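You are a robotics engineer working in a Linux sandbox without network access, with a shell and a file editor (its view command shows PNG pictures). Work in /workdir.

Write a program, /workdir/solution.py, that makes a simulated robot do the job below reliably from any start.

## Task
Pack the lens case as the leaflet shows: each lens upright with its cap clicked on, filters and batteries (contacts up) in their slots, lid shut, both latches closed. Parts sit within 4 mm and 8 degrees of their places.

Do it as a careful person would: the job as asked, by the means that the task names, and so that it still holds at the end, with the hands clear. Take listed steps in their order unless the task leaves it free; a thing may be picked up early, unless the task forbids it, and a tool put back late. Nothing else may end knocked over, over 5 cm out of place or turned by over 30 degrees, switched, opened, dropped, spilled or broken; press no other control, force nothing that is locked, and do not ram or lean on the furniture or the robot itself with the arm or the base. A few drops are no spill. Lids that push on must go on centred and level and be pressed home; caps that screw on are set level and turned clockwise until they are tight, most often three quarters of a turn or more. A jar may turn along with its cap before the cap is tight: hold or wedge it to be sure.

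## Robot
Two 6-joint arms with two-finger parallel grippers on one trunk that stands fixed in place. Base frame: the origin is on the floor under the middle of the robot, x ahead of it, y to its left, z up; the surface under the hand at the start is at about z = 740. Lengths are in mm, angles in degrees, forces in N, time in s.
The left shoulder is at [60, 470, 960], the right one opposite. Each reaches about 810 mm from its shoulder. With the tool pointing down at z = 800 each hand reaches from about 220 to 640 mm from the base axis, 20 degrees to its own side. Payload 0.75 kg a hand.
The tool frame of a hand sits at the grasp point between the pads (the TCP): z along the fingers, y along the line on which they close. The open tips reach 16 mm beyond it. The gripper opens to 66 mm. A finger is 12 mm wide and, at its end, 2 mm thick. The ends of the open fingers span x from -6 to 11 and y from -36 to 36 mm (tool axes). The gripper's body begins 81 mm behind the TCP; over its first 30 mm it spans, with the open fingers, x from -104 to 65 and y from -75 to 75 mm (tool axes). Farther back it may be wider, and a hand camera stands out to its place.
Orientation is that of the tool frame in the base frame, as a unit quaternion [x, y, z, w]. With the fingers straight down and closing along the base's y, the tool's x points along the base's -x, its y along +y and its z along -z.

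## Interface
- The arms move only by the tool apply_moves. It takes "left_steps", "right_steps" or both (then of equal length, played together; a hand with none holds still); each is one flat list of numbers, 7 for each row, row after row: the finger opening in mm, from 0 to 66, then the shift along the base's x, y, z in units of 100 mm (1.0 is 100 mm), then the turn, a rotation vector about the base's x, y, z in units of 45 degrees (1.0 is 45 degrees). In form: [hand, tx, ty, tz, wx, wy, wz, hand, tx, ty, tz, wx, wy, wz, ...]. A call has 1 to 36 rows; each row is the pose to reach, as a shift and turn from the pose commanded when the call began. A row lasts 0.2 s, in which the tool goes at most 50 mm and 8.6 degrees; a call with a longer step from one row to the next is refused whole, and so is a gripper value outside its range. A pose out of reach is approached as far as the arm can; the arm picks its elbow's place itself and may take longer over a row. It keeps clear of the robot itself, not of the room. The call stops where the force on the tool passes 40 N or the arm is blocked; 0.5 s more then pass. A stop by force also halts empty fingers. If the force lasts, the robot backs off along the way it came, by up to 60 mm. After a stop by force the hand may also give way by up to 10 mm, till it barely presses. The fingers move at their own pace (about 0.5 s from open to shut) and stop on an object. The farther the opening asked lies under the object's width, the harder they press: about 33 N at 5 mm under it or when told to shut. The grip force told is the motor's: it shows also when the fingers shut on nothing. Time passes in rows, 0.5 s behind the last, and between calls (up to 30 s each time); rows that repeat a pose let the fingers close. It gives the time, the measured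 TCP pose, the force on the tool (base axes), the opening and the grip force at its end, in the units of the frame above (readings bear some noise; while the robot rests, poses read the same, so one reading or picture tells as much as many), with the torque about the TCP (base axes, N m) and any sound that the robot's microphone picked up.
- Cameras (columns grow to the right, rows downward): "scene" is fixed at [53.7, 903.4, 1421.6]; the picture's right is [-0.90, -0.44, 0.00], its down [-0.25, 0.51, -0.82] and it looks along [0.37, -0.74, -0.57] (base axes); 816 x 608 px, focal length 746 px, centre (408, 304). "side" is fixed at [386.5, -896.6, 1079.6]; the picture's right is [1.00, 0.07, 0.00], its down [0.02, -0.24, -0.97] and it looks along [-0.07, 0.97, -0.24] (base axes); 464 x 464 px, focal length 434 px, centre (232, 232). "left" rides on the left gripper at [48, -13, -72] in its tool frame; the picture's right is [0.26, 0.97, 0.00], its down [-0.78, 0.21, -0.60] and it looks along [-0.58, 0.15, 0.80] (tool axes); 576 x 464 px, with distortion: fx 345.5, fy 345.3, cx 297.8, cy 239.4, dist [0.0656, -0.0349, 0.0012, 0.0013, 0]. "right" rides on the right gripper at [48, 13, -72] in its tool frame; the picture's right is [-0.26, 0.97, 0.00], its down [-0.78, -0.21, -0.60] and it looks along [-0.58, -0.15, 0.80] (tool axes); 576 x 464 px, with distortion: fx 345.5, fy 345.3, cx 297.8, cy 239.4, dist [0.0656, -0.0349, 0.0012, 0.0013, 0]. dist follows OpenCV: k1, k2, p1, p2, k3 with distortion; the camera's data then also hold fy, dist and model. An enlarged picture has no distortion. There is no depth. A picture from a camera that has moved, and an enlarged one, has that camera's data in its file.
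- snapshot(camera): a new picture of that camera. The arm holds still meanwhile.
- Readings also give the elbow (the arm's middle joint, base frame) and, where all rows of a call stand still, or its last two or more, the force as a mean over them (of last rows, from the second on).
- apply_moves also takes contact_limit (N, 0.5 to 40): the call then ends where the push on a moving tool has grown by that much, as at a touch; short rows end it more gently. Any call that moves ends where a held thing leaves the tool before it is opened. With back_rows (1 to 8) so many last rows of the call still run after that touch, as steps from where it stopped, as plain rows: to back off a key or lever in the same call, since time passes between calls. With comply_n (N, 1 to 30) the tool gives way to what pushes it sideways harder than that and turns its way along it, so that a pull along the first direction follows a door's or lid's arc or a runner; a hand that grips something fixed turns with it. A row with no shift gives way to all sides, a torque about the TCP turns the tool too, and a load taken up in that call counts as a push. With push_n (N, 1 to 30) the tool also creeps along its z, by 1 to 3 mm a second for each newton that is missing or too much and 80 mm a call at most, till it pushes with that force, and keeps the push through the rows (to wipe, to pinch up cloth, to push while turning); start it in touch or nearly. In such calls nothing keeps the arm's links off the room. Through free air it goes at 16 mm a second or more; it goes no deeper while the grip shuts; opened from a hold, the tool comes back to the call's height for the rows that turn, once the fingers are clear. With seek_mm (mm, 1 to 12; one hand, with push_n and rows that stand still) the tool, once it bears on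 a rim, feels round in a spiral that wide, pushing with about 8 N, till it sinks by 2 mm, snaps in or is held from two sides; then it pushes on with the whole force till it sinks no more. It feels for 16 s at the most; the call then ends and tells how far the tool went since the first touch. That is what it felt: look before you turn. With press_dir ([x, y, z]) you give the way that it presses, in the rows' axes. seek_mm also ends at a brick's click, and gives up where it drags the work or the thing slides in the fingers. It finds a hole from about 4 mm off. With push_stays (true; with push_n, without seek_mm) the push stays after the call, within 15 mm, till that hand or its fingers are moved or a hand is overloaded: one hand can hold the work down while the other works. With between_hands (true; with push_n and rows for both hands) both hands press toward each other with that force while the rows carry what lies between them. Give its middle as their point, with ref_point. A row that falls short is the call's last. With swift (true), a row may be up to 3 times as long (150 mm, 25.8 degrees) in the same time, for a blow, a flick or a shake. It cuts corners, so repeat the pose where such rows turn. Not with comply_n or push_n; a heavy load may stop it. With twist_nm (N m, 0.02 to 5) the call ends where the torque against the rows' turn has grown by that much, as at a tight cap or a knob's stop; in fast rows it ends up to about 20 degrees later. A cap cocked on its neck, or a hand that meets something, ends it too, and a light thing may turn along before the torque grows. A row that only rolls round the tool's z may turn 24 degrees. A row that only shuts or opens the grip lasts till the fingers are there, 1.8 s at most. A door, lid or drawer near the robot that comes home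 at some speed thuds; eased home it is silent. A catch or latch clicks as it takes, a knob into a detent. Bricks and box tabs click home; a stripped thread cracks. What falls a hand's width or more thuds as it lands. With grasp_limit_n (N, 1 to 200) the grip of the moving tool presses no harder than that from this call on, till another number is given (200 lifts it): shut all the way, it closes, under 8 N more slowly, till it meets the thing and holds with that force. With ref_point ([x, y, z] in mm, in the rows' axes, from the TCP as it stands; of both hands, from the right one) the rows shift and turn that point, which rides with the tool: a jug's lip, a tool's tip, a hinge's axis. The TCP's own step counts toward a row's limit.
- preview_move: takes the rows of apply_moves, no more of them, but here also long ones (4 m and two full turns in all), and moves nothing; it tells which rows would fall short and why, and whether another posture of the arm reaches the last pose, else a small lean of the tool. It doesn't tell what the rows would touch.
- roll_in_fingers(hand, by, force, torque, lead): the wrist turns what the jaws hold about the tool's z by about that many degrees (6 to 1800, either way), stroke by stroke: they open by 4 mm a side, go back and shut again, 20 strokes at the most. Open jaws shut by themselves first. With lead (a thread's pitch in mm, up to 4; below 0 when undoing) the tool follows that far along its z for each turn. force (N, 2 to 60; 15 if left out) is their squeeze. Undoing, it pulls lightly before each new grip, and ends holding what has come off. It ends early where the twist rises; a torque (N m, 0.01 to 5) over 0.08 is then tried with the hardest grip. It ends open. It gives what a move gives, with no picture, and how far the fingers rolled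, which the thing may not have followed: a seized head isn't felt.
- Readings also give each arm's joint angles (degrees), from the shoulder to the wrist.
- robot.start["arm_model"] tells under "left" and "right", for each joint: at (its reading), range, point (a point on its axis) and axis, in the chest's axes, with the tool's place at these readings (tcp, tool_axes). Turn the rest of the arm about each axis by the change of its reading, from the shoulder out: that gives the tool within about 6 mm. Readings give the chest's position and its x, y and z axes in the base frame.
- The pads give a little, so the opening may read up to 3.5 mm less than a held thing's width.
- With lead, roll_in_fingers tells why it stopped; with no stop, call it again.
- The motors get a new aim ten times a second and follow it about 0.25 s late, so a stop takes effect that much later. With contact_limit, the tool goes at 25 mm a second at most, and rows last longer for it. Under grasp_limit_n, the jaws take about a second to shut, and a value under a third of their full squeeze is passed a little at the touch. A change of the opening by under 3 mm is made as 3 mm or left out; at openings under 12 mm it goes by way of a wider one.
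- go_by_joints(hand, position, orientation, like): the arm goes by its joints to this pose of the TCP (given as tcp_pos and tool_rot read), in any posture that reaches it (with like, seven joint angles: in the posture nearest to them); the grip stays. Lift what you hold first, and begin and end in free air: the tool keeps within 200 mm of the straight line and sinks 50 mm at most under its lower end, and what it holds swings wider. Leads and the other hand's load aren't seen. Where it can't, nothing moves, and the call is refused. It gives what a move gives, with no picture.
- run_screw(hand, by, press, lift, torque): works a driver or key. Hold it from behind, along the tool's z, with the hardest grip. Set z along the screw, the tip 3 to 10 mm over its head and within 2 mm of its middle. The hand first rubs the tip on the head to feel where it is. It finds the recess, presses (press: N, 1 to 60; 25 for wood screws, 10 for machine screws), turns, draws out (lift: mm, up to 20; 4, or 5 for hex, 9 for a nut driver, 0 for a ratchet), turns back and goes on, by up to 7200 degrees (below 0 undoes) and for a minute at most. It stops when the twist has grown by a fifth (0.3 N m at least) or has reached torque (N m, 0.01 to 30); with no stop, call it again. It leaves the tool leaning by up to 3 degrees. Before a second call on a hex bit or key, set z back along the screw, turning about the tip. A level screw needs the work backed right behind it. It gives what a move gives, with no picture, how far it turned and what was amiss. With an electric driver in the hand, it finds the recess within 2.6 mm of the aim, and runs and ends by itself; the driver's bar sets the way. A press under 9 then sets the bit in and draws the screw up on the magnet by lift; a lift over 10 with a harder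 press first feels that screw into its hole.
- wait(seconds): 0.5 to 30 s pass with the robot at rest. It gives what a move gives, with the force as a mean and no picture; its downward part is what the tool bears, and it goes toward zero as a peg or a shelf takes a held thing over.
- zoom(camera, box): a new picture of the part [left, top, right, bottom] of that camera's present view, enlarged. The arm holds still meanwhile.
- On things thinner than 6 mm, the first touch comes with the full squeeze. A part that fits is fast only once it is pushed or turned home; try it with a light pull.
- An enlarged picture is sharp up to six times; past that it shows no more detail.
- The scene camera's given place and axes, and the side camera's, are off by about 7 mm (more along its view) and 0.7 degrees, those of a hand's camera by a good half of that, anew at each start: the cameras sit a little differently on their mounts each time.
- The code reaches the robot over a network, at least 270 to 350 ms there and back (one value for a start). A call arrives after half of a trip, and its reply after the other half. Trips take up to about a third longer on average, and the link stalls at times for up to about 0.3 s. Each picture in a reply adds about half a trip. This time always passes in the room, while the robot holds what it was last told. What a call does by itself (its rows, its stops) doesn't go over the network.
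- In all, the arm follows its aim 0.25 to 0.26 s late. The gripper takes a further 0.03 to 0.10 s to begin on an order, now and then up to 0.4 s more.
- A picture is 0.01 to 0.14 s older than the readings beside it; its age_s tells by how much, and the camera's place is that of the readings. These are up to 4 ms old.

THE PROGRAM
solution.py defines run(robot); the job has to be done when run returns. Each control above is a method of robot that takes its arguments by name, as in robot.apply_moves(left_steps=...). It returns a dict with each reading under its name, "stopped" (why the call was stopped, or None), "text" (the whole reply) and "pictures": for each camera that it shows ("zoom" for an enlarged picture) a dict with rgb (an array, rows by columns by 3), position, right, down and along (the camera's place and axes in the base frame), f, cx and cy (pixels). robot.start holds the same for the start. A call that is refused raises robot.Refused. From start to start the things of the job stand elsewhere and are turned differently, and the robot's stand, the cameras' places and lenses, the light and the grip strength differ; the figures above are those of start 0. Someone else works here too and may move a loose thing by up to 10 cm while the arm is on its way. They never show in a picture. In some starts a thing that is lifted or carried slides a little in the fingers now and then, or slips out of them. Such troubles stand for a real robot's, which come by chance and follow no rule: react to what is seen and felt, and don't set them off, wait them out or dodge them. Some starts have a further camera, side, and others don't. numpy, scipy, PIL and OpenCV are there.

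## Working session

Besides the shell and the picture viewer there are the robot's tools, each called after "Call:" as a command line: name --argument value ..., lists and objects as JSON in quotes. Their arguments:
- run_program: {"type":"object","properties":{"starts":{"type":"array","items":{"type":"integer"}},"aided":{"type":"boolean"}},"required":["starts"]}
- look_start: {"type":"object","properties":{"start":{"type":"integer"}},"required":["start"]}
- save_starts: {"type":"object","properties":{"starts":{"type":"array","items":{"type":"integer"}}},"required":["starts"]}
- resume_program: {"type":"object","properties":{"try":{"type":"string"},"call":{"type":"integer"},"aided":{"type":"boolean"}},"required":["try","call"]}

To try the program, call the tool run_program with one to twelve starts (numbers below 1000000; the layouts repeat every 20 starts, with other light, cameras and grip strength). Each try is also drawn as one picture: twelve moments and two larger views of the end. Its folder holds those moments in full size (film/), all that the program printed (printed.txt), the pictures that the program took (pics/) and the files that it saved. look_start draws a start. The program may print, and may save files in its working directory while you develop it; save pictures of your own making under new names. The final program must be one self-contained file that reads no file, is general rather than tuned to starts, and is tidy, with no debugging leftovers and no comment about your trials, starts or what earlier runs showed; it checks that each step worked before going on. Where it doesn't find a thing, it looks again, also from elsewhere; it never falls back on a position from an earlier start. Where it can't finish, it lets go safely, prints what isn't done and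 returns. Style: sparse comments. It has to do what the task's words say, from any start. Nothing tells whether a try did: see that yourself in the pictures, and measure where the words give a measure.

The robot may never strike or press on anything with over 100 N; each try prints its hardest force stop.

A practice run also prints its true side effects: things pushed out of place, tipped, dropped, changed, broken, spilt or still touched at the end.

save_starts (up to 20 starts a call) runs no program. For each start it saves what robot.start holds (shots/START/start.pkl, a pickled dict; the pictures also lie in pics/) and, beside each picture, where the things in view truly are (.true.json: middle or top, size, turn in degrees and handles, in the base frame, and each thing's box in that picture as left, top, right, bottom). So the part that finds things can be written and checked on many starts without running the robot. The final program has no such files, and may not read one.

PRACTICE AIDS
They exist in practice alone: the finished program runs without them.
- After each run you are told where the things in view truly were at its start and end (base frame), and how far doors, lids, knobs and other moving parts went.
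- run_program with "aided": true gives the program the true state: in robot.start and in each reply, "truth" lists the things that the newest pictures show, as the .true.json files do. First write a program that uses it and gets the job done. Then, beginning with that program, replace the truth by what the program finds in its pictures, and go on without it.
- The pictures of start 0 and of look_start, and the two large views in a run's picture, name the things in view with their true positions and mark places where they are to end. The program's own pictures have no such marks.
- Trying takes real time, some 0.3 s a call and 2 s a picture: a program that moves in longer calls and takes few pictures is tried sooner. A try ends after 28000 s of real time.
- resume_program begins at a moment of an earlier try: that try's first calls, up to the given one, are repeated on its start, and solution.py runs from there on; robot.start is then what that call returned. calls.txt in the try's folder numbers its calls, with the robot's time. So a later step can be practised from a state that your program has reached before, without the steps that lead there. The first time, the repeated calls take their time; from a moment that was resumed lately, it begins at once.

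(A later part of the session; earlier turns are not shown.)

Call:
run_program --starts '[0,4,7,14,21,23,26,28,29,31,36,37]' --aided true

```text
start 0: the program ran to its end; ended at 1234 s after 499 calls; force stops 0; side effects: none; picture: runs/027_start0/film.png
truly, at the start (base frame, mm): wide lens middle [431.0, 207.0, 776.0], turned 0.0 degrees; normal lens middle [518.0, 407.0, 779.0], turned 146.0 degrees; portrait lens middle [525.0, 245.0, 782.0], turned -90.0 degrees; long lens middle [284.0, 255.0, 785.0], turned -52.0 degrees; amber filter middle [330.0, -245.0, 778.0], turned -90.0 degrees; daylight filter middle [330.0, -295.0, 778.0], turned -90.0 degrees; dense filter middle [330.0, -195.0, 778.0], turned -90.0 degrees; camera battery middle [379.0, 277.0, 779.0], turned 100.0 degrees; camera battery middle [393.0, 346.0, 779.0], turned 111.0 degrees; wide lens cap middle [341.0, -344.0, 756.0], turned 3.0 degrees; normal lens cap middle [580.0, -304.0, 753.0], turned -13.0 degrees; portrait lens cap middle [477.0, -200.0, 756.0], turned -156.0 degrees; long lens cap middle [430.0, -300.0, 756.0], turned -90.0 degrees; left case latch middle [287.0, 105.0, 780.0], turned to 75.0 degrees (shut 0.0, open 75.0); lens case lid middle [552.0, 20.0, 882.0], turned to 100.0 degrees (shut 0.0, open 100.0); lens case middle [399.0, 20.0, 773.0], turned -90.0 degrees
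truly, at the end (base frame, mm): wide lens middle [432.0, 122.0, 784.0], turned 78.0 degrees; normal lens middle [431.0, 59.0, 787.0], turned 6.0 degrees; portrait lens middle [434.0, -9.0, 790.0], turned -129.0 degrees; long lens middle [432.0, -82.0, 793.0], turned 82.0 degrees; amber filter middle [354.0, 130.0, 784.0], turned 90.0 degrees; daylight filter middle [353.0, 90.0, 784.0], turned 90.0 degrees; dense filter middle [354.0, 46.0, 784.0], turned 90.0 degrees; camera battery middle [355.0, -22.0, 787.0], turned -90.0 degrees; camera battery middle [355.0, -81.0, 787.0], turned -93.0 degrees; wide lens cap middle [432.0, 122.0, 812.0], turned -59.0 degrees; normal lens cap middle [431.0, 59.0, 818.0], turned 44.0 degrees; portrait lens cap middle [434.0, -9.0, 824.0], turned 136.0 degrees; long lens cap middle [432.0, -82.0, 830.0], turned 29.0 degrees; right case latch middle [307.0, -67.0, 795.0], turned to -0.0 degrees (shut 0.0, open 75.0); left case latch middle [306.0, 103.0, 795.0], turned to -0.0 degrees (shut 0.0, open 75.0); leaflet middle [691.0, 380.0, 873.0], turned -92.0 degrees
truly, parts that move: left case latch turns from 0 (shut) to 75 (open) degrees: 75 at the start, -0 to 75 on the way, -0 at the end; lens case lid turns from 0 (shut) to 100 (open) degrees: 100 at the start, -0 to 100 on the way, -0 at the end; right case latch turns from 0 (shut) to 75 (open) degrees: 75 at the start, -0 to 75 on the way, -0 at the end
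The case is packed, shut and latched.

start 4: the program ran to its end; ended at 1362 s after 558 calls; force stops 0; side effects: none; picture: runs/027_start4/film.png
truly, at the start (base frame, mm): wide lens middle [559.0, 367.0, 776.0], turned 44.0 degrees; normal lens middle [308.0, 412.0, 779.0], turned 48.0 degrees; portrait lens middle [525.0, 245.0, 782.0], turned -90.0 degrees; long lens middle [425.0, 345.0, 785.0], turned -90.0 degrees; amber filter middle [330.0, -245.0, 778.0], turned -90.0 degrees; daylight filter middle [330.0, -295.0, 778.0], turned -90.0 degrees; dense filter middle [330.0, -195.0, 778.0], turned -90.0 degrees; camera battery middle [237.0, 270.0, 750.0], turned 16.0 degrees; camera battery middle [506.0, 297.0, 779.0], turned 93.0 degrees; wide lens cap middle [525.0, -300.0, 756.0], turned -90.0 degrees; normal lens cap middle [531.0, -366.0, 756.0], turned 162.0 degrees; portrait lens cap middle [558.0, -202.0, 756.0], turned -113.0 degrees; long lens cap middle [420.0, -351.0, 756.0], turned 104.0 degrees; left case latch middle [287.0, 105.0, 780.0], turned to 75.0 degrees (shut 0.0, open 75.0); right case latch middle [287.0, -65.0, 780.0], turned to 75.0 degrees (shut 0.0, open 75.0); lens case middle [399.0, 20.0, 773.0], turned -90.0 degrees
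truly, at the end (base frame, mm): wide lens middle [433.0, 121.0, 784.0], turned 46.0 degrees; normal lens middle [432.0, 60.0, 787.0], turned -101.0 degrees; portrait lens middle [433.0, -7.0, 790.0], turned -116.0 degrees; long lens middle [433.0, -82.0, 793.0], turned 33.0 degrees; amber filter middle [354.0, 130.0, 784.0], turned 90.0 degrees; daylight filter middle [354.0, 89.0, 784.0], turned 90.0 degrees; dense filter middle [354.0, 46.0, 784.0], turned 90.0 degrees; camera battery middle [355.0, -82.0, 787.0], turned -90.0 degrees; camera battery middle [355.0, -22.0, 787.0], turned 90.0 degrees; wide lens cap middle [433.0, 121.0, 812.0], turned 62.0 degrees; normal lens cap middle [432.0, 60.0, 818.0], turned 9.0 degrees; portrait lens cap middle [433.0, -7.0, 824.0], turned 173.0 degrees; long lens cap middle [433.0, -82.0, 830.0], turned -134.0 degrees; right case latch middle [307.0, -66.0, 795.0], turned to -0.0 degrees (shut 0.0, open 75.0); left case latch middle [307.0, 104.0, 795.0], turned to -0.0 degrees (shut 0.0, open 75.0); white lead middle [640.0, -276.0, 743.0]
truly, parts that move: left case latch turns from 0 (shut) to 75 (open) degrees: 75 at the start, -0 to 75 on the way, -0 at the end; right case latch turns from 0 (shut) to 75 (open) degrees: 75 at the start, -0 to 75 on the way, -0 at the end; lens case lid turns from 0 (shut) to 100 (open) degrees: 100 at the start, -0 to 100 on the way, -0 at the end
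The case is packed, shut and latched.

start 7: the program ran to its end; ended at 4491 s after 1979 calls; force stops 8, the hardest at 46 N; side effects: none; picture: runs/027_start7/film.png
truly, at the start (base frame, mm): wide lens middle [357.0, 518.0, 762.0], turned 3.0 degrees; normal lens middle [431.0, 527.0, 764.0], turned 2.0 degrees; portrait lens middle [600.0, 328.0, 782.0], turned -76.0 degrees; long lens middle [516.0, 384.0, 785.0], turned 12.0 degrees; amber filter middle [380.0, -195.0, 778.0], turned -90.0 degrees; daylight filter middle [380.0, -245.0, 778.0], turned -90.0 degrees; dense filter middle [380.0, -145.0, 778.0], turned -90.0 degrees; camera battery middle [349.0, 361.0, 779.0], turned 159.0 degrees; camera battery middle [411.0, 390.0, 779.0], turned -18.0 degrees; wide lens cap middle [624.0, -228.0, 755.0], turned 136.0 degrees; normal lens cap middle [469.0, -128.0, 756.0], turned -147.0 degrees; portrait lens cap middle [562.0, -131.0, 756.0], turned -166.0 degrees; long lens cap middle [491.0, -271.0, 756.0], turned 144.0 degrees; left case latch middle [337.0, 155.0, 780.0], turned to 75.0 degrees (shut 0.0, open 75.0); right case latch middle [337.0, -15.0, 780.0], turned to 75.0 degrees (shut 0.0, open 75.0); lens case middle [449.0, 70.0, 773.0], turned -90.0 degrees
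truly, at the end (base frame, mm): wide lens middle [477.0, 174.0, 784.0], turned 122.0 degrees; normal lens middle [478.0, 111.0, 787.0], turned -80.0 degrees; portrait lens middle [480.0, 43.0, 790.0], turned -89.0 degrees; long lens middle [480.0, -31.0, 793.0], turned 135.0 degrees; amber filter middle [400.0, 182.0, 784.0], turned -89.0 degrees; daylight filter middle [400.0, 141.0, 784.0], turned 91.0 degrees; dense filter middle [401.0, 98.0, 784.0], turned 91.0 degrees; camera battery middle [401.0, -29.0, 787.0], turned -89.0 degrees; camera battery middle [400.0, 31.0, 787.0], turned 91.0 degrees; wide lens cap middle [480.0, 159.0, 814.0], turned 147.0 degrees; normal lens cap middle [478.0, 111.0, 818.0], turned 150.0 degrees; portrait lens cap middle [480.0, 43.0, 824.0], turned 155.0 degrees; long lens cap middle [480.0, -31.0, 830.0], turned -19.0 degrees; left case latch middle [332.0, 155.0, 780.0], turned to 75.0 degrees (shut 0.0, open 75.0); right case latch middle [334.0, -15.0, 780.0], turned to 75.0 degrees (shut 0.0, open 75.0); white lead middle [690.0, -226.0, 743.0]
truly, parts that move: left case latch turns from 0 (shut) to 75 (open) degrees: 75 at the start, 75 to 75 on the way, 75 at the end; right case latch turns from 0 (shut) to 75 (open) degrees: 75 at the start, 75 to 75 on the way, 75 at the end; lens case lid turns from 0 (shut) to 100 (open) degrees: 100 at the start, 100 to 100 on the way, 100 at the end
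Not done: green cap is not packed: it was not found; the lid and the latches are open

start 14: the program ran to its end; ended at 1129 s after 487 calls; force stops 0; side effects: none; picture: runs/027_start14/film.png
truly, at the start (base frame, mm): wide lens middle [435.0, 219.0, 776.0], turned 31.0 degrees; normal lens middle [531.0, 406.0, 779.0], turned 97.0 degrees; portrait lens middle [549.0, 264.0, 782.0], turned 125.0 degrees; long lens middle [394.0, 348.0, 785.0], turned -171.0 degrees; amber filter middle [330.0, -245.0, 778.0], turned -90.0 degrees; daylight filter middle [330.0, -295.0, 778.0], turned -90.0 degrees; dense filter middle [330.0, -195.0, 778.0], turned -90.0 degrees; camera battery middle [291.0, 286.0, 779.0], turned -72.0 degrees; camera battery middle [344.0, 257.0, 779.0], turned -85.0 degrees; wide lens cap middle [288.0, -372.0, 756.0], turned -26.0 degrees; normal lens cap middle [430.0, -205.0, 756.0], turned -90.0 degrees; portrait lens cap middle [581.0, -255.0, 753.0], turned -61.0 degrees; long lens cap middle [485.0, -341.0, 756.0], turned -23.0 degrees; left case latch middle [287.0, 105.0, 780.0], turned to 75.0 degrees (shut 0.0, open 75.0); right case latch middle [287.0, -65.0, 780.0], turned to 75.0 degrees (shut 0.0, open 75.0); lens case middle [399.0, 20.0, 773.0], turned -90.0 degrees
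truly, at the end (base frame, mm): wide lens middle [431.0, 122.0, 784.0], turned -156.0 degrees; normal lens middle [431.0, 59.0, 787.0], turned 129.0 degrees; portrait lens middle [431.0, -9.0, 790.0], turned 101.0 degrees; long lens middle [431.0, -82.0, 793.0], turned -74.0 degrees; amber filter middle [354.0, 130.0, 784.0], turned 90.0 degrees; daylight filter middle [354.0, 88.0, 784.0], turned 90.0 degrees; dense filter middle [354.0, 46.0, 784.0], turned 90.0 degrees; camera battery middle [354.0, -82.0, 787.0], turned 89.0 degrees; camera battery middle [353.0, -22.0, 787.0], turned 90.0 degrees; wide lens cap middle [431.0, 122.0, 812.0], turned -136.0 degrees; normal lens cap middle [431.0, 59.0, 818.0], turned 162.0 degrees; portrait lens cap middle [431.0, -9.0, 824.0], turned -3.0 degrees; long lens cap middle [431.0, -82.0, 830.0], turned -148.0 degrees; right case latch middle [306.0, -66.0, 795.0], turned to -0.0 degrees (shut 0.0, open 75.0); left case latch middle [306.0, 104.0, 795.0], turned to -0.0 degrees (shut 0.0, open 75.0); leaflet middle [712.0, 388.0, 873.0], turned -92.0 degrees
truly, parts that move: left case latch turns from 0 (shut) to 75 (open) degrees: 75 at the start, -0 to 75 on the way, -0 at the end; right case latch turns from 0 (shut) to 75 (open) degrees: 75 at the start, -0 to 75 on the way, -0 at the end; lens case lid turns from 0 (shut) to 100 (open) degrees: 100 at the start, -0 to 100 on the way, -0 at the end
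The case is packed, shut and latched.

start 21: the program ran to its end; ended at 1124 s after 474 calls; force stops 0; side effects: none; picture: runs/027_start21/film.png
truly, at the start (base frame, mm): wide lens middle [426.0, 212.0, 776.0], turned 165.0 degrees; normal lens middle [541.0, 480.0, 764.0], turned -6.0 degrees; portrait lens middle [557.0, 290.0, 782.0], turned 94.0 degrees; long lens middle [437.0, 335.0, 785.0], turned 149.0 degrees; amber filter middle [330.0, -245.0, 778.0], turned -90.0 degrees; daylight filter middle [330.0, -295.0, 778.0], turned -90.0 degrees; dense filter middle [330.0, -195.0, 778.0], turned -90.0 degrees; camera battery middle [316.0, 294.0, 779.0], turned -25.0 degrees; camera battery middle [302.0, 378.0, 779.0], turned 167.0 degrees; wide lens cap middle [430.0, -378.0, 756.0], turned 90.0 degrees; normal lens cap middle [411.0, -182.0, 756.0], turned 37.0 degrees; portrait lens cap middle [539.0, -163.0, 756.0], turned -177.0 degrees; long lens cap middle [477.0, -267.0, 756.0], turned 97.0 degrees; left case latch middle [287.0, 105.0, 780.0], turned to 75.0 degrees (shut 0.0, open 75.0); lens case lid middle [552.0, 20.0, 882.0], turned to 100.0 degrees (shut 0.0, open 100.0); lens case middle [399.0, 20.0, 773.0], turned -90.0 degrees
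truly, at the end (base frame, mm): wide lens middle [431.0, 121.0, 784.0], turned 142.0 degrees; normal lens middle [432.0, 61.0, 787.0], turned -7.0 degrees; portrait lens middle [432.0, -7.0, 790.0], turned 79.0 degrees; long lens middle [432.0, -82.0, 793.0], turned -112.0 degrees; amber filter middle [354.0, 131.0, 784.0], turned 90.0 degrees; daylight filter middle [354.0, 88.0, 784.0], turned 90.0 degrees; dense filter middle [354.0, 47.0, 784.0], turned 90.0 degrees; camera battery middle [354.0, -20.0, 787.0], turned 90.0 degrees; camera battery middle [355.0, -81.0, 787.0], turned -90.0 degrees; wide lens cap middle [431.0, 121.0, 812.0], turned -12.0 degrees; normal lens cap middle [432.0, 61.0, 818.0], turned -57.0 degrees; portrait lens cap middle [432.0, -7.0, 824.0], turned 87.0 degrees; long lens cap middle [432.0, -82.0, 830.0], turned 146.0 degrees; right case latch middle [306.0, -66.0, 795.0], turned to -0.0 degrees (shut 0.0, open 75.0); left case latch middle [306.0, 104.0, 795.0], turned to -0.0 degrees (shut 0.0, open 75.0); white lead middle [640.0, -276.0, 743.0]
truly, parts that move: left case latch turns from 0 (shut) to 75 (open) degrees: 75 at the start, -0 to 75 on the way, -0 at the end; lens case lid turns from 0 (shut) to 100 (open) degrees: 100 at the start, -0 to 100 on the way, -0 at the end; right case latch turns from 0 (shut) to 75 (open) degrees: 75 at the start, -0 to 75 on the way, -0 at the end
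The case is packed, shut and latched.

start 23: the program ran to its end; ended at 1438 s after 594 calls; force stops 0; side effects: none; picture: runs/027_start23/film.png
truly, at the start (base frame, mm): wide lens middle [425.0, 245.0, 776.0], turned -90.0 degrees; normal lens middle [528.0, 388.0, 779.0], turned 26.0 degrees; portrait lens middle [504.0, 213.0, 782.0], turned 6.0 degrees; long lens middle [442.0, 393.0, 785.0], turned -23.0 degrees; amber filter middle [330.0, -245.0, 778.0], turned -90.0 degrees; daylight filter middle [330.0, -295.0, 778.0], turned -90.0 degrees; dense filter middle [330.0, -195.0, 778.0], turned -90.0 degrees; camera battery middle [293.0, 380.0, 779.0], turned 167.0 degrees; camera battery middle [373.0, 259.0, 779.0], turned 0.0 degrees; wide lens cap middle [347.0, -372.0, 756.0], turned -110.0 degrees; normal lens cap middle [442.0, -175.0, 756.0], turned 34.0 degrees; portrait lens cap middle [525.0, -205.0, 756.0], turned -90.0 degrees; long lens cap middle [504.0, -300.0, 756.0], turned 5.0 degrees; right case latch middle [287.0, -65.0, 780.0], turned to 75.0 degrees (shut 0.0, open 75.0); left case latch middle [287.0, 105.0, 780.0], turned to 75.0 degrees (shut 0.0, open 75.0); lens case lid middle [552.0, 20.0, 882.0], turned to 100.0 degrees (shut 0.0, open 100.0)
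truly, at the end (base frame, mm): wide lens middle [433.0, 122.0, 784.0], turned 98.0 degrees; normal lens middle [433.0, 61.0, 787.0], turned -23.0 degrees; portrait lens middle [434.0, -7.0, 790.0], turned 79.0 degrees; long lens middle [433.0, -81.0, 793.0], turned 124.0 degrees; amber filter middle [356.0, 132.0, 784.0], turned 90.0 degrees; daylight filter middle [355.0, 89.0, 784.0], turned 90.0 degrees; dense filter middle [355.0, 47.0, 784.0], turned 90.0 degrees; camera battery middle [355.0, -80.0, 787.0], turned -91.0 degrees; camera battery middle [355.0, -19.0, 787.0], turned 90.0 degrees; wide lens cap middle [433.0, 122.0, 812.0], turned 118.0 degrees; normal lens cap middle [433.0, 61.0, 818.0], turned -53.0 degrees; portrait lens cap middle [434.0, -7.0, 824.0], turned -173.0 degrees; long lens cap middle [433.0, -81.0, 830.0], turned 113.0 degrees; right case latch middle [307.0, -66.0, 795.0], turned to -0.0 degrees (shut 0.0, open 75.0); left case latch middle [307.0, 104.0, 795.0], turned to -0.0 degrees (shut 0.0, open 75.0); leaflet middle [692.0, 392.0, 873.0], turned -87.0 degrees
truly, parts that move: right case latch turns from 0 (shut) to 75 (open) degrees: 75 at the start, -0 to 75 on the way, -0 at the end; left case latch turns from 0 (shut) to 75 (open) degrees: 75 at the start, -0 to 75 on the way, -0 at the end; lens case lid turns from 0 (shut) to 100 (open) degrees: 100 at the start, -0 to 100 on the way, -0 at the end
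The case is packed, shut and latched.

start 26: the program ran to its end; ended at 1310 s after 535 calls; force stops 0; side effects: none; picture: runs/027_start26/film.png
truly, at the start (base frame, mm): wide lens middle [367.0, 296.0, 776.0], turned -112.0 degrees; normal lens middle [452.0, 289.0, 779.0], turned -108.0 degrees; portrait lens middle [555.0, 313.0, 782.0], turned 100.0 degrees; long lens middle [495.0, 436.0, 785.0], turned 82.0 degrees; amber filter middle [330.0, -195.0, 778.0], turned -90.0 degrees; daylight filter middle [330.0, -245.0, 778.0], turned -90.0 degrees; dense filter middle [330.0, -145.0, 778.0], turned -90.0 degrees; camera battery middle [313.0, 430.0, 779.0], turned -92.0 degrees; camera battery middle [228.0, 363.0, 759.0], turned -110.0 degrees; wide lens cap middle [555.0, -220.0, 756.0], turned 73.0 degrees; normal lens cap middle [322.0, -317.0, 756.0], turned 40.0 degrees; portrait lens cap middle [488.0, -136.0, 756.0], turned -18.0 degrees; long lens cap middle [422.0, -257.0, 756.0], turned -166.0 degrees; right case latch middle [287.0, -15.0, 780.0], turned to 75.0 degrees (shut 0.0, open 75.0); lens case lid middle [552.0, 70.0, 882.0], turned to 100.0 degrees (shut 0.0, open 100.0); left case latch middle [287.0, 155.0, 780.0], turned to 75.0 degrees (shut 0.0, open 75.0)
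truly, at the end (base frame, mm): wide lens middle [432.0, 171.0, 784.0], turned 165.0 degrees; normal lens middle [432.0, 110.0, 787.0], turned 59.0 degrees; long lens middle [432.0, -32.0, 793.0], turned -113.0 degrees; amber filter middle [354.0, 182.0, 784.0], turned -90.0 degrees; daylight filter middle [354.0, 139.0, 784.0], turned 90.0 degrees; dense filter middle [355.0, 98.0, 784.0], turned 90.0 degrees; camera battery middle [354.0, 30.0, 787.0], turned 90.0 degrees; camera battery middle [353.0, -30.0, 787.0], turned 91.0 degrees; wide lens cap middle [432.0, 171.0, 812.0], turned 133.0 degrees; normal lens cap middle [432.0, 110.0, 818.0], turned -64.0 degrees; portrait lens cap middle [432.0, 42.0, 824.0], turned -68.0 degrees; long lens cap middle [432.0, -32.0, 830.0], turned -1.0 degrees; right case latch middle [306.0, -15.0, 795.0], turned to -0.0 degrees (shut 0.0, open 75.0); left case latch middle [306.0, 155.0, 795.0], turned to -0.0 degrees (shut 0.0, open 75.0); white lead middle [640.0, -226.0, 743.0]; leaflet middle [724.0, 468.0, 873.0], turned -84.0 degrees
truly, parts that move: right case latch turns from 0 (shut) to 75 (open) degrees: 75 at the start, -0 to 75 on the way, -0 at the end; lens case lid turns from 0 (shut) to 100 (open) degrees: 100 at the start, -0 to 100 on the way, -0 at the end; left case latch turns from 0 (shut) to 75 (open) degrees: 75 at the start, -0 to 75 on the way, -0 at the end
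The case is packed, shut and latched.

start 28: the program ran to its end; ended at 1132 s after 464 calls; force stops 0; side effects: none; picture: runs/027_start28/film.png
truly, at the start (base frame, mm): wide lens middle [310.0, 476.0, 762.0], turned 177.0 degrees; normal lens middle [514.0, 398.0, 779.0], turned -41.0 degrees; portrait lens middle [511.0, 213.0, 782.0], turned -24.0 degrees; long lens middle [359.0, 314.0, 785.0], turned 89.0 degrees; amber filter middle [330.0, -245.0, 778.0], turned -90.0 degrees; daylight filter middle [330.0, -295.0, 778.0], turned -90.0 degrees; dense filter middle [330.0, -195.0, 778.0], turned -90.0 degrees; camera battery middle [285.0, 283.0, 779.0], turned -90.0 degrees; camera battery middle [287.0, 329.0, 779.0], turned 123.0 degrees; wide lens cap middle [583.0, -341.0, 752.0], turned -87.0 degrees; normal lens cap middle [445.0, -188.0, 756.0], turned 123.0 degrees; portrait lens cap middle [548.0, -239.0, 756.0], turned -140.0 degrees; long lens cap middle [444.0, -315.0, 756.0], turned -136.0 degrees; left case latch middle [287.0, 105.0, 780.0], turned to 75.0 degrees (shut 0.0, open 75.0); right case latch middle [287.0, -65.0, 780.0], turned to 75.0 degrees (shut 0.0, open 75.0); lens case middle [399.0, 20.0, 773.0], turned -90.0 degrees
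truly, at the end (base frame, mm): wide lens middle [431.0, 122.0, 784.0], turned 45.0 degrees; normal lens middle [432.0, 61.0, 787.0], turned -97.0 degrees; portrait lens middle [432.0, -8.0, 790.0], turned 65.0 degrees; long lens middle [433.0, -81.0, 793.0], turned -76.0 degrees; amber filter middle [355.0, 131.0, 784.0], turned 90.0 degrees; daylight filter middle [355.0, 89.0, 784.0], turned 90.0 degrees; dense filter middle [354.0, 47.0, 784.0], turned 90.0 degrees; camera battery middle [354.0, -20.0, 787.0], turned 90.0 degrees; camera battery middle [354.0, -79.0, 787.0], turned -90.0 degrees; wide lens cap middle [431.0, 122.0, 812.0], turned -42.0 degrees; normal lens cap middle [432.0, 61.0, 818.0], turned 30.0 degrees; portrait lens cap middle [432.0, -8.0, 824.0], turned -159.0 degrees; long lens cap middle [433.0, -81.0, 830.0], turned -3.0 degrees; right case latch middle [306.0, -65.0, 795.0], turned to -0.0 degrees (shut 0.0, open 75.0); left case latch middle [307.0, 105.0, 795.0], turned to -0.0 degrees (shut 0.0, open 75.0); white lead middle [640.0, -276.0, 743.0]
truly, parts that move: left case latch turns from 0 (shut) to 75 (open) degrees: 75 at the start, -0 to 75 on the way, -0 at the end; right case latch turns from 0 (shut) to 75 (open) degrees: 75 at the start, -0 to 75 on the way, -0 at the end; lens case lid turns from 0 (shut) to 100 (open) degrees: 100 at the start, -0 to 100 on the way, -0 at the end
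The case is packed, shut and latched.

start 29: the program ran to its end; ended at 1129 s after 465 calls; force stops 0; side effects: none; picture: runs/027_start29/film.png
truly, at the start (base frame, mm): wide lens middle [425.0, 245.0, 776.0], turned -90.0 degrees; normal lens middle [561.0, 358.0, 779.0], turned -167.0 degrees; portrait lens middle [535.0, 275.0, 782.0], turned -131.0 degrees; long lens middle [398.0, 340.0, 785.0], turned -76.0 degrees; amber filter middle [330.0, -245.0, 778.0], turned -90.0 degrees; daylight filter middle [330.0, -295.0, 778.0], turned -90.0 degrees; dense filter middle [330.0, -195.0, 778.0], turned -90.0 degrees; camera battery middle [363.0, 259.0, 779.0], turned 134.0 degrees; camera battery middle [492.0, 371.0, 779.0], turned 42.0 degrees; wide lens cap middle [506.0, -364.0, 756.0], turned 81.0 degrees; normal lens cap middle [436.0, -176.0, 756.0], turned 93.0 degrees; portrait lens cap middle [537.0, -157.0, 756.0], turned 85.0 degrees; long lens cap middle [378.0, -342.0, 756.0], turned -180.0 degrees; left case latch middle [287.0, 105.0, 780.0], turned to 75.0 degrees (shut 0.0, open 75.0); lens case middle [399.0, 20.0, 773.0], turned -90.0 degrees; lens case lid middle [552.0, 20.0, 882.0], turned to 100.0 degrees (shut 0.0, open 100.0)
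truly, at the end (base frame, mm): wide lens middle [431.0, 121.0, 784.0], turned 58.0 degrees; normal lens middle [432.0, 61.0, 787.0], turned -60.0 degrees; portrait lens middle [433.0, -8.0, 790.0], turned -102.0 degrees; long lens middle [432.0, -83.0, 793.0], turned 121.0 degrees; amber filter middle [354.0, 131.0, 784.0], turned 90.0 degrees; daylight filter middle [355.0, 90.0, 784.0], turned 90.0 degrees; dense filter middle [355.0, 47.0, 784.0], turned 90.0 degrees; camera battery middle [354.0, -20.0, 787.0], turned -90.0 degrees; camera battery middle [355.0, -79.0, 787.0], turned 90.0 degrees; wide lens cap middle [431.0, 121.0, 812.0], turned -102.0 degrees; normal lens cap middle [432.0, 61.0, 818.0], turned 11.0 degrees; portrait lens cap middle [433.0, -8.0, 824.0], turned -27.0 degrees; long lens cap middle [432.0, -83.0, 830.0], turned -15.0 degrees; right case latch middle [306.0, -65.0, 795.0], turned to -0.0 degrees (shut 0.0, open 75.0); left case latch middle [306.0, 105.0, 795.0], turned to -0.0 degrees (shut 0.0, open 75.0); white lead middle [640.0, -276.0, 743.0]
truly, parts that move: left case latch turns from 0 (shut) to 75 (open) degrees: 75 at the start, -0 to 75 on the way, -0 at the end; lens case lid turns from 0 (shut) to 100 (open) degrees: 100 at the start, -0 to 100 on the way, -0 at the end; right case latch turns from 0 (shut) to 75 (open) degrees: 75 at the start, -0 to 75 on the way, -0 at the end
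The case is packed, shut and latched.

start 31: the program ran to its end; ended at 1219 s after 504 calls; force stops 0; side effects: none; picture: runs/027_start31/film.png
truly, at the start (base frame, mm): wide lens middle [362.0, 204.0, 776.0], turned -101.0 degrees; normal lens middle [357.0, 440.0, 774.0], turned -153.0 degrees; portrait lens middle [543.0, 401.0, 782.0], turned -160.0 degrees; long lens middle [453.0, 325.0, 785.0], turned -97.0 degrees; amber filter middle [330.0, -245.0, 778.0], turned -90.0 degrees; daylight filter middle [330.0, -295.0, 778.0], turned -90.0 degrees; dense filter middle [330.0, -195.0, 778.0], turned -90.0 degrees; camera battery middle [234.0, 241.0, 750.0], turned -63.0 degrees; camera battery middle [445.0, 396.0, 779.0], turned 166.0 degrees; wide lens cap middle [471.0, -193.0, 756.0], turned -96.0 degrees; normal lens cap middle [393.0, -196.0, 756.0], turned -90.0 degrees; portrait lens cap middle [561.0, -160.0, 756.0], turned -65.0 degrees; long lens cap middle [445.0, -331.0, 756.0], turned 78.0 degrees; right case latch middle [287.0, -65.0, 780.0], turned to 75.0 degrees (shut 0.0, open 75.0); left case latch middle [287.0, 105.0, 780.0], turned to 75.0 degrees (shut 0.0, open 75.0); lens case lid middle [552.0, 20.0, 882.0], turned to 100.0 degrees (shut 0.0, open 100.0)
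truly, at the end (base frame, mm): wide lens middle [432.0, 121.0, 784.0], turned -158.0 degrees; normal lens middle [431.0, 59.0, 787.0], turned 177.0 degrees; portrait lens middle [433.0, -8.0, 790.0], turned 66.0 degrees; long lens middle [433.0, -81.0, 793.0], turned 72.0 degrees; amber filter middle [354.0, 131.0, 784.0], turned 90.0 degrees; daylight filter middle [353.0, 89.0, 784.0], turned 90.0 degrees; dense filter middle [354.0, 46.0, 784.0], turned 90.0 degrees; camera battery middle [353.0, -80.0, 787.0], turned 90.0 degrees; wide lens cap middle [432.0, 121.0, 812.0], turned -174.0 degrees; normal lens cap middle [431.0, 59.0, 818.0], turned 136.0 degrees; portrait lens cap middle [433.0, -8.0, 824.0], turned -171.0 degrees; long lens cap middle [433.0, -81.0, 830.0], turned -88.0 degrees; right case latch middle [306.0, -66.0, 795.0], turned to -0.0 degrees (shut 0.0, open 75.0); left case latch middle [306.0, 104.0, 795.0], turned to -0.0 degrees (shut 0.0, open 75.0); white lead middle [640.0, -276.0, 743.0]
truly, parts that move: right case latch turns from 0 (shut) to 75 (open) degrees: 75 at the start, -0 to 75 on the way, -0 at the end; left case latch turns from 0 (shut) to 75 (open) degrees: 75 at the start, -0 to 75 on the way, -0 at the end; lens case lid turns from 0 (shut) to 100 (open) degrees: 100 at the start, -0 to 100 on the way, -0 at the end
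The case is packed, shut and latched.

start 36: the program ran to its end; ended at 1265 s after 519 calls; force stops 0; side effects: none; picture: runs/027_start36/film.png
truly, at the start (base frame, mm): wide lens middle [231.0, 202.0, 762.0], turned 97.0 degrees; normal lens middle [494.0, 234.0, 779.0], turned -13.0 degrees; portrait lens middle [406.0, 220.0, 782.0], turned 136.0 degrees; long lens middle [479.0, 372.0, 785.0], turned -62.0 degrees; amber filter middle [330.0, -245.0, 778.0], turned -90.0 degrees; daylight filter middle [330.0, -295.0, 778.0], turned -90.0 degrees; dense filter middle [330.0, -195.0, 778.0], turned -90.0 degrees; camera battery middle [344.0, 395.0, 779.0], turned 83.0 degrees; camera battery middle [316.0, 303.0, 779.0], turned 88.0 degrees; wide lens cap middle [567.0, -322.0, 756.0], turned -49.0 degrees; normal lens cap middle [411.0, -189.0, 756.0], turned 30.0 degrees; portrait lens cap middle [568.0, -201.0, 756.0], turned 167.0 degrees; long lens cap middle [371.0, -346.0, 756.0], turned -10.0 degrees; left case latch middle [287.0, 105.0, 780.0], turned to 75.0 degrees (shut 0.0, open 75.0); lens case middle [399.0, 20.0, 773.0], turned -90.0 degrees; lens case lid middle [552.0, 20.0, 882.0], turned to 100.0 degrees (shut 0.0, open 100.0)
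truly, at the end (base frame, mm): normal lens middle [432.0, 59.0, 787.0], turned 164.0 degrees; portrait lens middle [433.0, -7.0, 790.0], turned -112.0 degrees; long lens middle [433.0, -83.0, 793.0], turned 102.0 degrees; amber filter middle [355.0, 130.0, 784.0], turned 90.0 degrees; daylight filter middle [354.0, 88.0, 784.0], turned 91.0 degrees; dense filter middle [356.0, 46.0, 784.0], turned 90.0 degrees; camera battery middle [355.0, -21.0, 787.0], turned 90.0 degrees; wide lens cap middle [432.0, 121.0, 812.0], turned 96.0 degrees; portrait lens cap middle [433.0, -7.0, 824.0], turned 92.0 degrees; right case latch middle [307.0, -66.0, 795.0], turned to -0.0 degrees (shut 0.0, open 75.0); left case latch middle [307.0, 104.0, 795.0], turned to -0.0 degrees (shut 0.0, open 75.0); leaflet middle [720.0, 427.0, 873.0], turned -88.0 degrees; white lead middle [640.0, -276.0, 743.0]
truly, parts that move: left case latch turns from 0 (shut) to 75 (open) degrees: 75 at the start, -0 to 75 on the way, -0 at the end; lens case lid turns from 0 (shut) to 100 (open) degrees: 100 at the start, -0 to 100 on the way, -0 at the end; right case latch turns from 0 (shut) to 75 (open) degrees: 75 at the start, -0 to 75 on the way, -0 at the end
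The case is packed, shut and latched.

start 37: the program ran to its end; ended at 1189 s after 478 calls; force stops 0; side effects: none; picture: runs/027_start37/film.png
truly, at the start (base frame, mm): wide lens middle [472.0, 441.0, 770.0], turned 27.0 degrees; normal lens middle [543.0, 316.0, 779.0], turned 52.0 degrees; portrait lens middle [261.0, 312.0, 777.0], turned 5.0 degrees; long lens middle [447.0, 334.0, 785.0], turned -157.0 degrees; amber filter middle [330.0, -245.0, 778.0], turned -90.0 degrees; daylight filter middle [330.0, -295.0, 778.0], turned -90.0 degrees; dense filter middle [330.0, -195.0, 778.0], turned -90.0 degrees; camera battery middle [368.0, 285.0, 779.0], turned 50.0 degrees; camera battery middle [341.0, 372.0, 779.0], turned 22.0 degrees; wide lens cap middle [559.0, -283.0, 756.0], turned 156.0 degrees; normal lens cap middle [527.0, -374.0, 756.0], turned -81.0 degrees; portrait lens cap middle [467.0, -182.0, 756.0], turned -81.0 degrees; long lens cap middle [449.0, -279.0, 756.0], turned 34.0 degrees; right case latch middle [287.0, -65.0, 780.0], turned to 75.0 degrees (shut 0.0, open 75.0); left case latch middle [287.0, 105.0, 780.0], turned to 75.0 degrees (shut 0.0, open 75.0); lens case lid middle [552.0, 20.0, 882.0], turned to 100.0 degrees (shut 0.0, open 100.0)
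truly, at the end (base frame, mm): wide lens middle [432.0, 122.0, 784.0], turned -120.0 degrees; portrait lens middle [433.0, -7.0, 790.0], turned 123.0 degrees; long lens middle [434.0, -82.0, 793.0], turned -51.0 degrees; amber filter middle [354.0, 132.0, 784.0], turned 90.0 degrees; daylight filter middle [355.0, 90.0, 784.0], turned 90.0 degrees; dense filter middle [354.0, 47.0, 784.0], turned 90.0 degrees; camera battery middle [354.0, -79.0, 787.0], turned 90.0 degrees; camera battery middle [353.0, -19.0, 787.0], turned 90.0 degrees; wide lens cap middle [432.0, 122.0, 812.0], turned 94.0 degrees; normal lens cap middle [432.0, 61.0, 818.0], turned 127.0 degrees; portrait lens cap middle [433.0, -7.0, 824.0], turned -154.0 degrees; long lens cap middle [434.0, -82.0, 830.0], turned -26.0 degrees; right case latch middle [307.0, -65.0, 795.0], turned to 0.0 degrees (shut 0.0, open 75.0); left case latch middle [307.0, 105.0, 795.0], turned to -0.0 degrees (shut 0.0, open 75.0); leaflet middle [710.0, 397.0, 873.0], turned -84.0 degrees; white lead middle [640.0, -276.0, 743.0]
truly, parts that move: right case latch turns from 0 (shut) to 75 (open) degrees: 75 at the start, -0 to 75 on the way, 0 at the end; left case latch turns from 0 (shut) to 75 (open) degrees: 75 at the start, -0 to 75 on the way, -0 at the end; lens case lid turns from 0 (shut) to 100 (open) degrees: 100 at the start, -0 to 100 on the way, -0 at the end
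The case is packed, shut and latched.
```

```bash
cd /workdir; ls runs/027_start36 runs/027_start36/film | head -50 | tr '\n' ' '; echo; python3 tools/sm.py $(ls runs | grep ^027) | cut -c1-420; grep -E 'PACK green cap|SETBACK|put at|confirm.*green cap|identify green cap \[|!!' runs/027_start7/log.txt | awk '$1>140' | cut -c1-190 | head -50
```

```text
runs/027_start36: calls.txt film film.png log.pkl log.txt pics printed.txt solution.py  runs/027_start36/film: 00_0s.png 01_40s.png 02_82s.png 03_149s.png 04_219s.png 05_314s.png 06_396s.png 07_544s.png 08_758s.png 09_947s.png 10_1113s.png 11_1265s.png 
027_start0 yel@81+21[seek] rel@102+25[seek] blf@274+25[seek] ba@323+76[stopped in row 6 (left ,search*2,something near it has m,put*2] ba@399+37[seek*2] rec@436+10[search] END cpu 69@499[]
027_start14 rel@113+29[seek] blc@177+54[put*2] yec@231+43[the fingers did not get] ba@400+33[seek] END cpu 50@487[]
027_start21 bll@61+44[put*2] rel@130+23[seek*2] rec@248+32[stopped in row 7 (right,search] END cpu 56@474[]
027_start23 rel@114+137[stopped in row 6 (left ,search,put*5,the hand does not come *3,seek] amf@390+35[seek] ba@510+30[seek] END cpu 72@594[]
027_start26 yel@84+23[seek] rel@107+32[seek] grc@139+51[put*2] amf@282+44[put*2] blf@326+48[it is not where it was ,search] ba@425+56[it is not where it was ,search,put*2] END cpu 68@535[]
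027_start28 grl@40+25[seek] yel@92+27[seek] amf@267+41[it lies otherwise than ] END cpu 55@464[]
027_start29 yel@90+34[it is not where it was ,search] rec@246+41[it is not where it was ,search] END cpu 52@465[]
027_start31 yel@82+30[seek] rel@112+32[seek] ba@379+72[search,put*3] END cpu 72@504[]
027_start36 grl@40+84[put*4,search] rel@180+39[seek*2] END cpu 66@519[]
027_start37 grl@40+27[seek] yel@93+47[it is not where it was ,search,seek] grc@168+40[it is not where it was ,search] ba@394+31[seek*2] END cpu 58@478[]
027_start4 yel@91+54[stopped in row 6 (left ,search,seek] rel@145+51[put*2,seek*2,it has jammed] grf@368+43[stopped in row 5 (right,search] ba@436+69[put*3,seek*2] END cpu 67@558[]
027_start7 grc@143+363[put*12,noclick*9] amf@594+46[put*2] blf@640+65[stopped in row 5 (right,search,put*2] ba@750+48[stopped in row 5 (left ,search] grc@798+538[search*11,put*2,thud,stopped in row 21 (left,it was not found*10] amf@1336+50[search] grc@1386+593[search*12,it was not found*12] END cpu 339@1979[]
 143    352 PACK green cap [169.0, -297.9, 4.3] t37.0 true [169.0, -298.0, 4.0] t37
 154    383  put at [-52.6, -3.0, 45.5] [0.0, -0.0, 1.0] depth 0.0
 163    402  confirm e0.91 off [0.5, 0.4, 0.3] green cap [-52.4, -3.4, 45.9] t0.3 true [-52.0, -3.0, 45.0] t0
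 173    429  put at [23.3, 104.1, 62.7] [-0.0, 0.0, 1.0] depth 0.0
 188    461  confirm e0.76 off [0.8, -1.0, 3.8] green cap [23.4, 104.8, 61.7] t3.8 true [24.0, 105.0, 62.0] t0
 197    480  put at [22.4, 101.3, 62.7] [-0.0, 0.0, 1.0] depth 0.0
 210    506  confirm e0.77 off [1.4, -0.2, 4.8] green cap [23.3, 102.6, 62.6] t4.8 true [24.0, 102.0, 63.0] t8
 219    522    !! stops so far: 1, the hardest at 42 N | stopped in row 4 (left hand): the force on the tool passed its limit at 42 N (the readings are from after the stop); the commanded 
 232    544  put at [22.5, 101.1, 62.7] [-0.0, 0.0, 1.0] depth 0.0
 241    560  confirm e0.82 off [1.7, 1.2, 4.2] green cap [23.9, 101.8, 63.9] t4.2 true [24.0, 101.0, 63.0] t8
 251    578    !! stops so far: 2, the hardest at 45 N | stopped in row 4 (left hand): the force on the tool passed its limit at 45 N (the readings are from after the stop); the commanded 
 264    600  put at [22.4, 101.0, 62.7] [-0.0, 0.0, 1.0] depth 0.0
 273    617  confirm e0.85 off [1.5, 0.8, 3.8] green cap [23.0, 102.5, 63.5] t3.8 true [23.0, 102.0, 62.0] t6
 283    634    !! stops so far: 3, the hardest at 46 N | stopped in row 4 (left hand): the force on the tool passed its limit at 46 N (the readings are from after the stop); the commanded 
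 296    656  put at [22.2, 101.1, 62.7] [-0.0, 0.0, 1.0] depth 0.0
 307    677  confirm e0.88 off [1.3, 1.2, 3.9] green cap [23.0, 101.8, 63.9] t3.9 true [23.0, 101.0, 63.0] t7
 317    695    !! stops so far: 4, the hardest at 46 N | stopped in row 4 (left hand): the force on the tool passed its limit at 46 N (the readings are from after the stop); the commanded 
 332    721  put at [22.0, 101.0, 62.7] [-0.0, 0.0, 1.0] depth 0.0
 343    742  confirm e0.86 off [1.2, 1.1, 4.0] green cap [22.8, 101.7, 63.8] t4.0 true [22.0, 101.0, 63.0] t7
 353    758    !! stops so far: 5, the hardest at 46 N | stopped in row 4 (left hand): the force on the tool passed its limit at 46 N (the readings are from after the stop); the commanded 
 366    782  put at [21.9, 100.9, 62.7] [-0.0, 0.0, 1.0] depth 0.0
 375    798  confirm e0.85 off [1.4, 1.1, 3.9] green cap [22.8, 101.9, 63.9] t3.9 true [22.0, 101.0, 63.0] t7
 385    815    !! stops so far: 6, the hardest at 46 N | stopped in row 4 (left hand): the force on the tool passed its limit at 46 N (the readings are from after the stop); the commanded 
 398    838  put at [21.7, 100.7, 62.7] [-0.0, 0.0, 1.0] depth 0.0
 409    858  confirm e0.85 off [1.4, 1.1, 3.4] green cap [22.5, 102.0, 63.8] t3.4 true [22.0, 101.0, 62.0] t6
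 419    875    !! stops so far: 7, the hardest at 46 N | stopped in row 4 (left hand): the force on the tool passed its limit at 42 N (the readings are from after the stop); the commanded 
 432    897  put at [21.5, 100.6, 62.7] [-0.0, 0.0, 1.0] depth 0.0
 441    913  confirm e0.78 off [1.4, 0.2, 4.8] green cap [21.8, 102.3, 63.0] t4.8 true [22.0, 101.0, 63.0] t7
 461    951  put at [21.3, 100.7, 62.7] [-0.0, 0.0, 1.0] depth 0.0
 472    971  confirm e0.86 off [1.5, 1.3, 4.1] green cap [21.9, 101.9, 64.0] t4.1 true [21.0, 101.0, 63.0] t7
 482    989    !! stops so far: 8, the hardest at 46 N | stopped in row 4 (left hand): the force on the tool passed its limit at 45 N (the readings are from after the stop); the commanded 
 495   1011  put at [21.1, 100.5, 62.7] [-0.0, 0.0, 1.0] depth 0.0
 506   1031  confirm e0.87 off [1.0, 0.8, 4.5] green cap [21.5, 101.6, 63.5] t4.5 true [21.0, 101.0, 62.0] t6
 519   1063  put at [24.3, 43.0, 69.1] [-0.0, -0.0, 1.0] depth 0.0
 538   1103    !! heard: snap | stops so far: 8, the hardest at 46 N
 549   1130  put at [25.9, -24.3, 75.0] [-0.0, -0.0, 1.0] depth 0.0
 566   1172    !! heard: snap | stops so far: 8, the hardest at 46 N
 577   1199  put at [25.9, -101.3, 79.9] [0.0, -0.0, 1.0] depth 0.0
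 593   1232    !! heard: snap | stops so far: 8, the hardest at 46 N
 604   1261  put at [-54.1, 28.9, 33.0] [0.0, -0.0, 1.0] depth 32.0
 629   1320  put at [-54.8, 112.8, 33.0] [0.0, -0.0, 1.0] depth 32.0
 649   1369    !! stops so far: 8, the hardest at 46 N | stopped in row 5 (right hand): the held thing left the tool; the commanded pose is now the measured one
 651   1372  SETBACK ('stopped in row 5 (right hand): the held thing left the tool; the commanded pose is now the', ['move', 'follow', 'send', 'halted'])
 669   1408  put at [-53.8, 28.7, 33.0] [0.0, -0.0, 1.0] depth 32.0
 695   1468  put at [-54.5, 70.9, 33.0] [0.0, -0.0, 1.0] depth 32.0
 715   1512  put at [-53.9, 28.8, 33.0] [0.0, -0.0, 1.0] depth 32.0
 736   1560  put at [-53.3, -39.2, 36.0] [0.0, -0.0, 1.0] depth 32.0
 758   1611    !! stops so far: 8, the hardest at 46 N | stopped in row 5 (left hand): the held thing left the tool; the commanded pose is now the measured one
 760   1614  SETBACK ('stopped in row 5 (left hand): the held thing left the tool; the commanded pose is now the ', ['move', 'follow', 'send', 'halted'])
 780   1652  put at [-52.8, -99.4, 36.0] [0.0, -0.0, 1.0] depth 32.0
```

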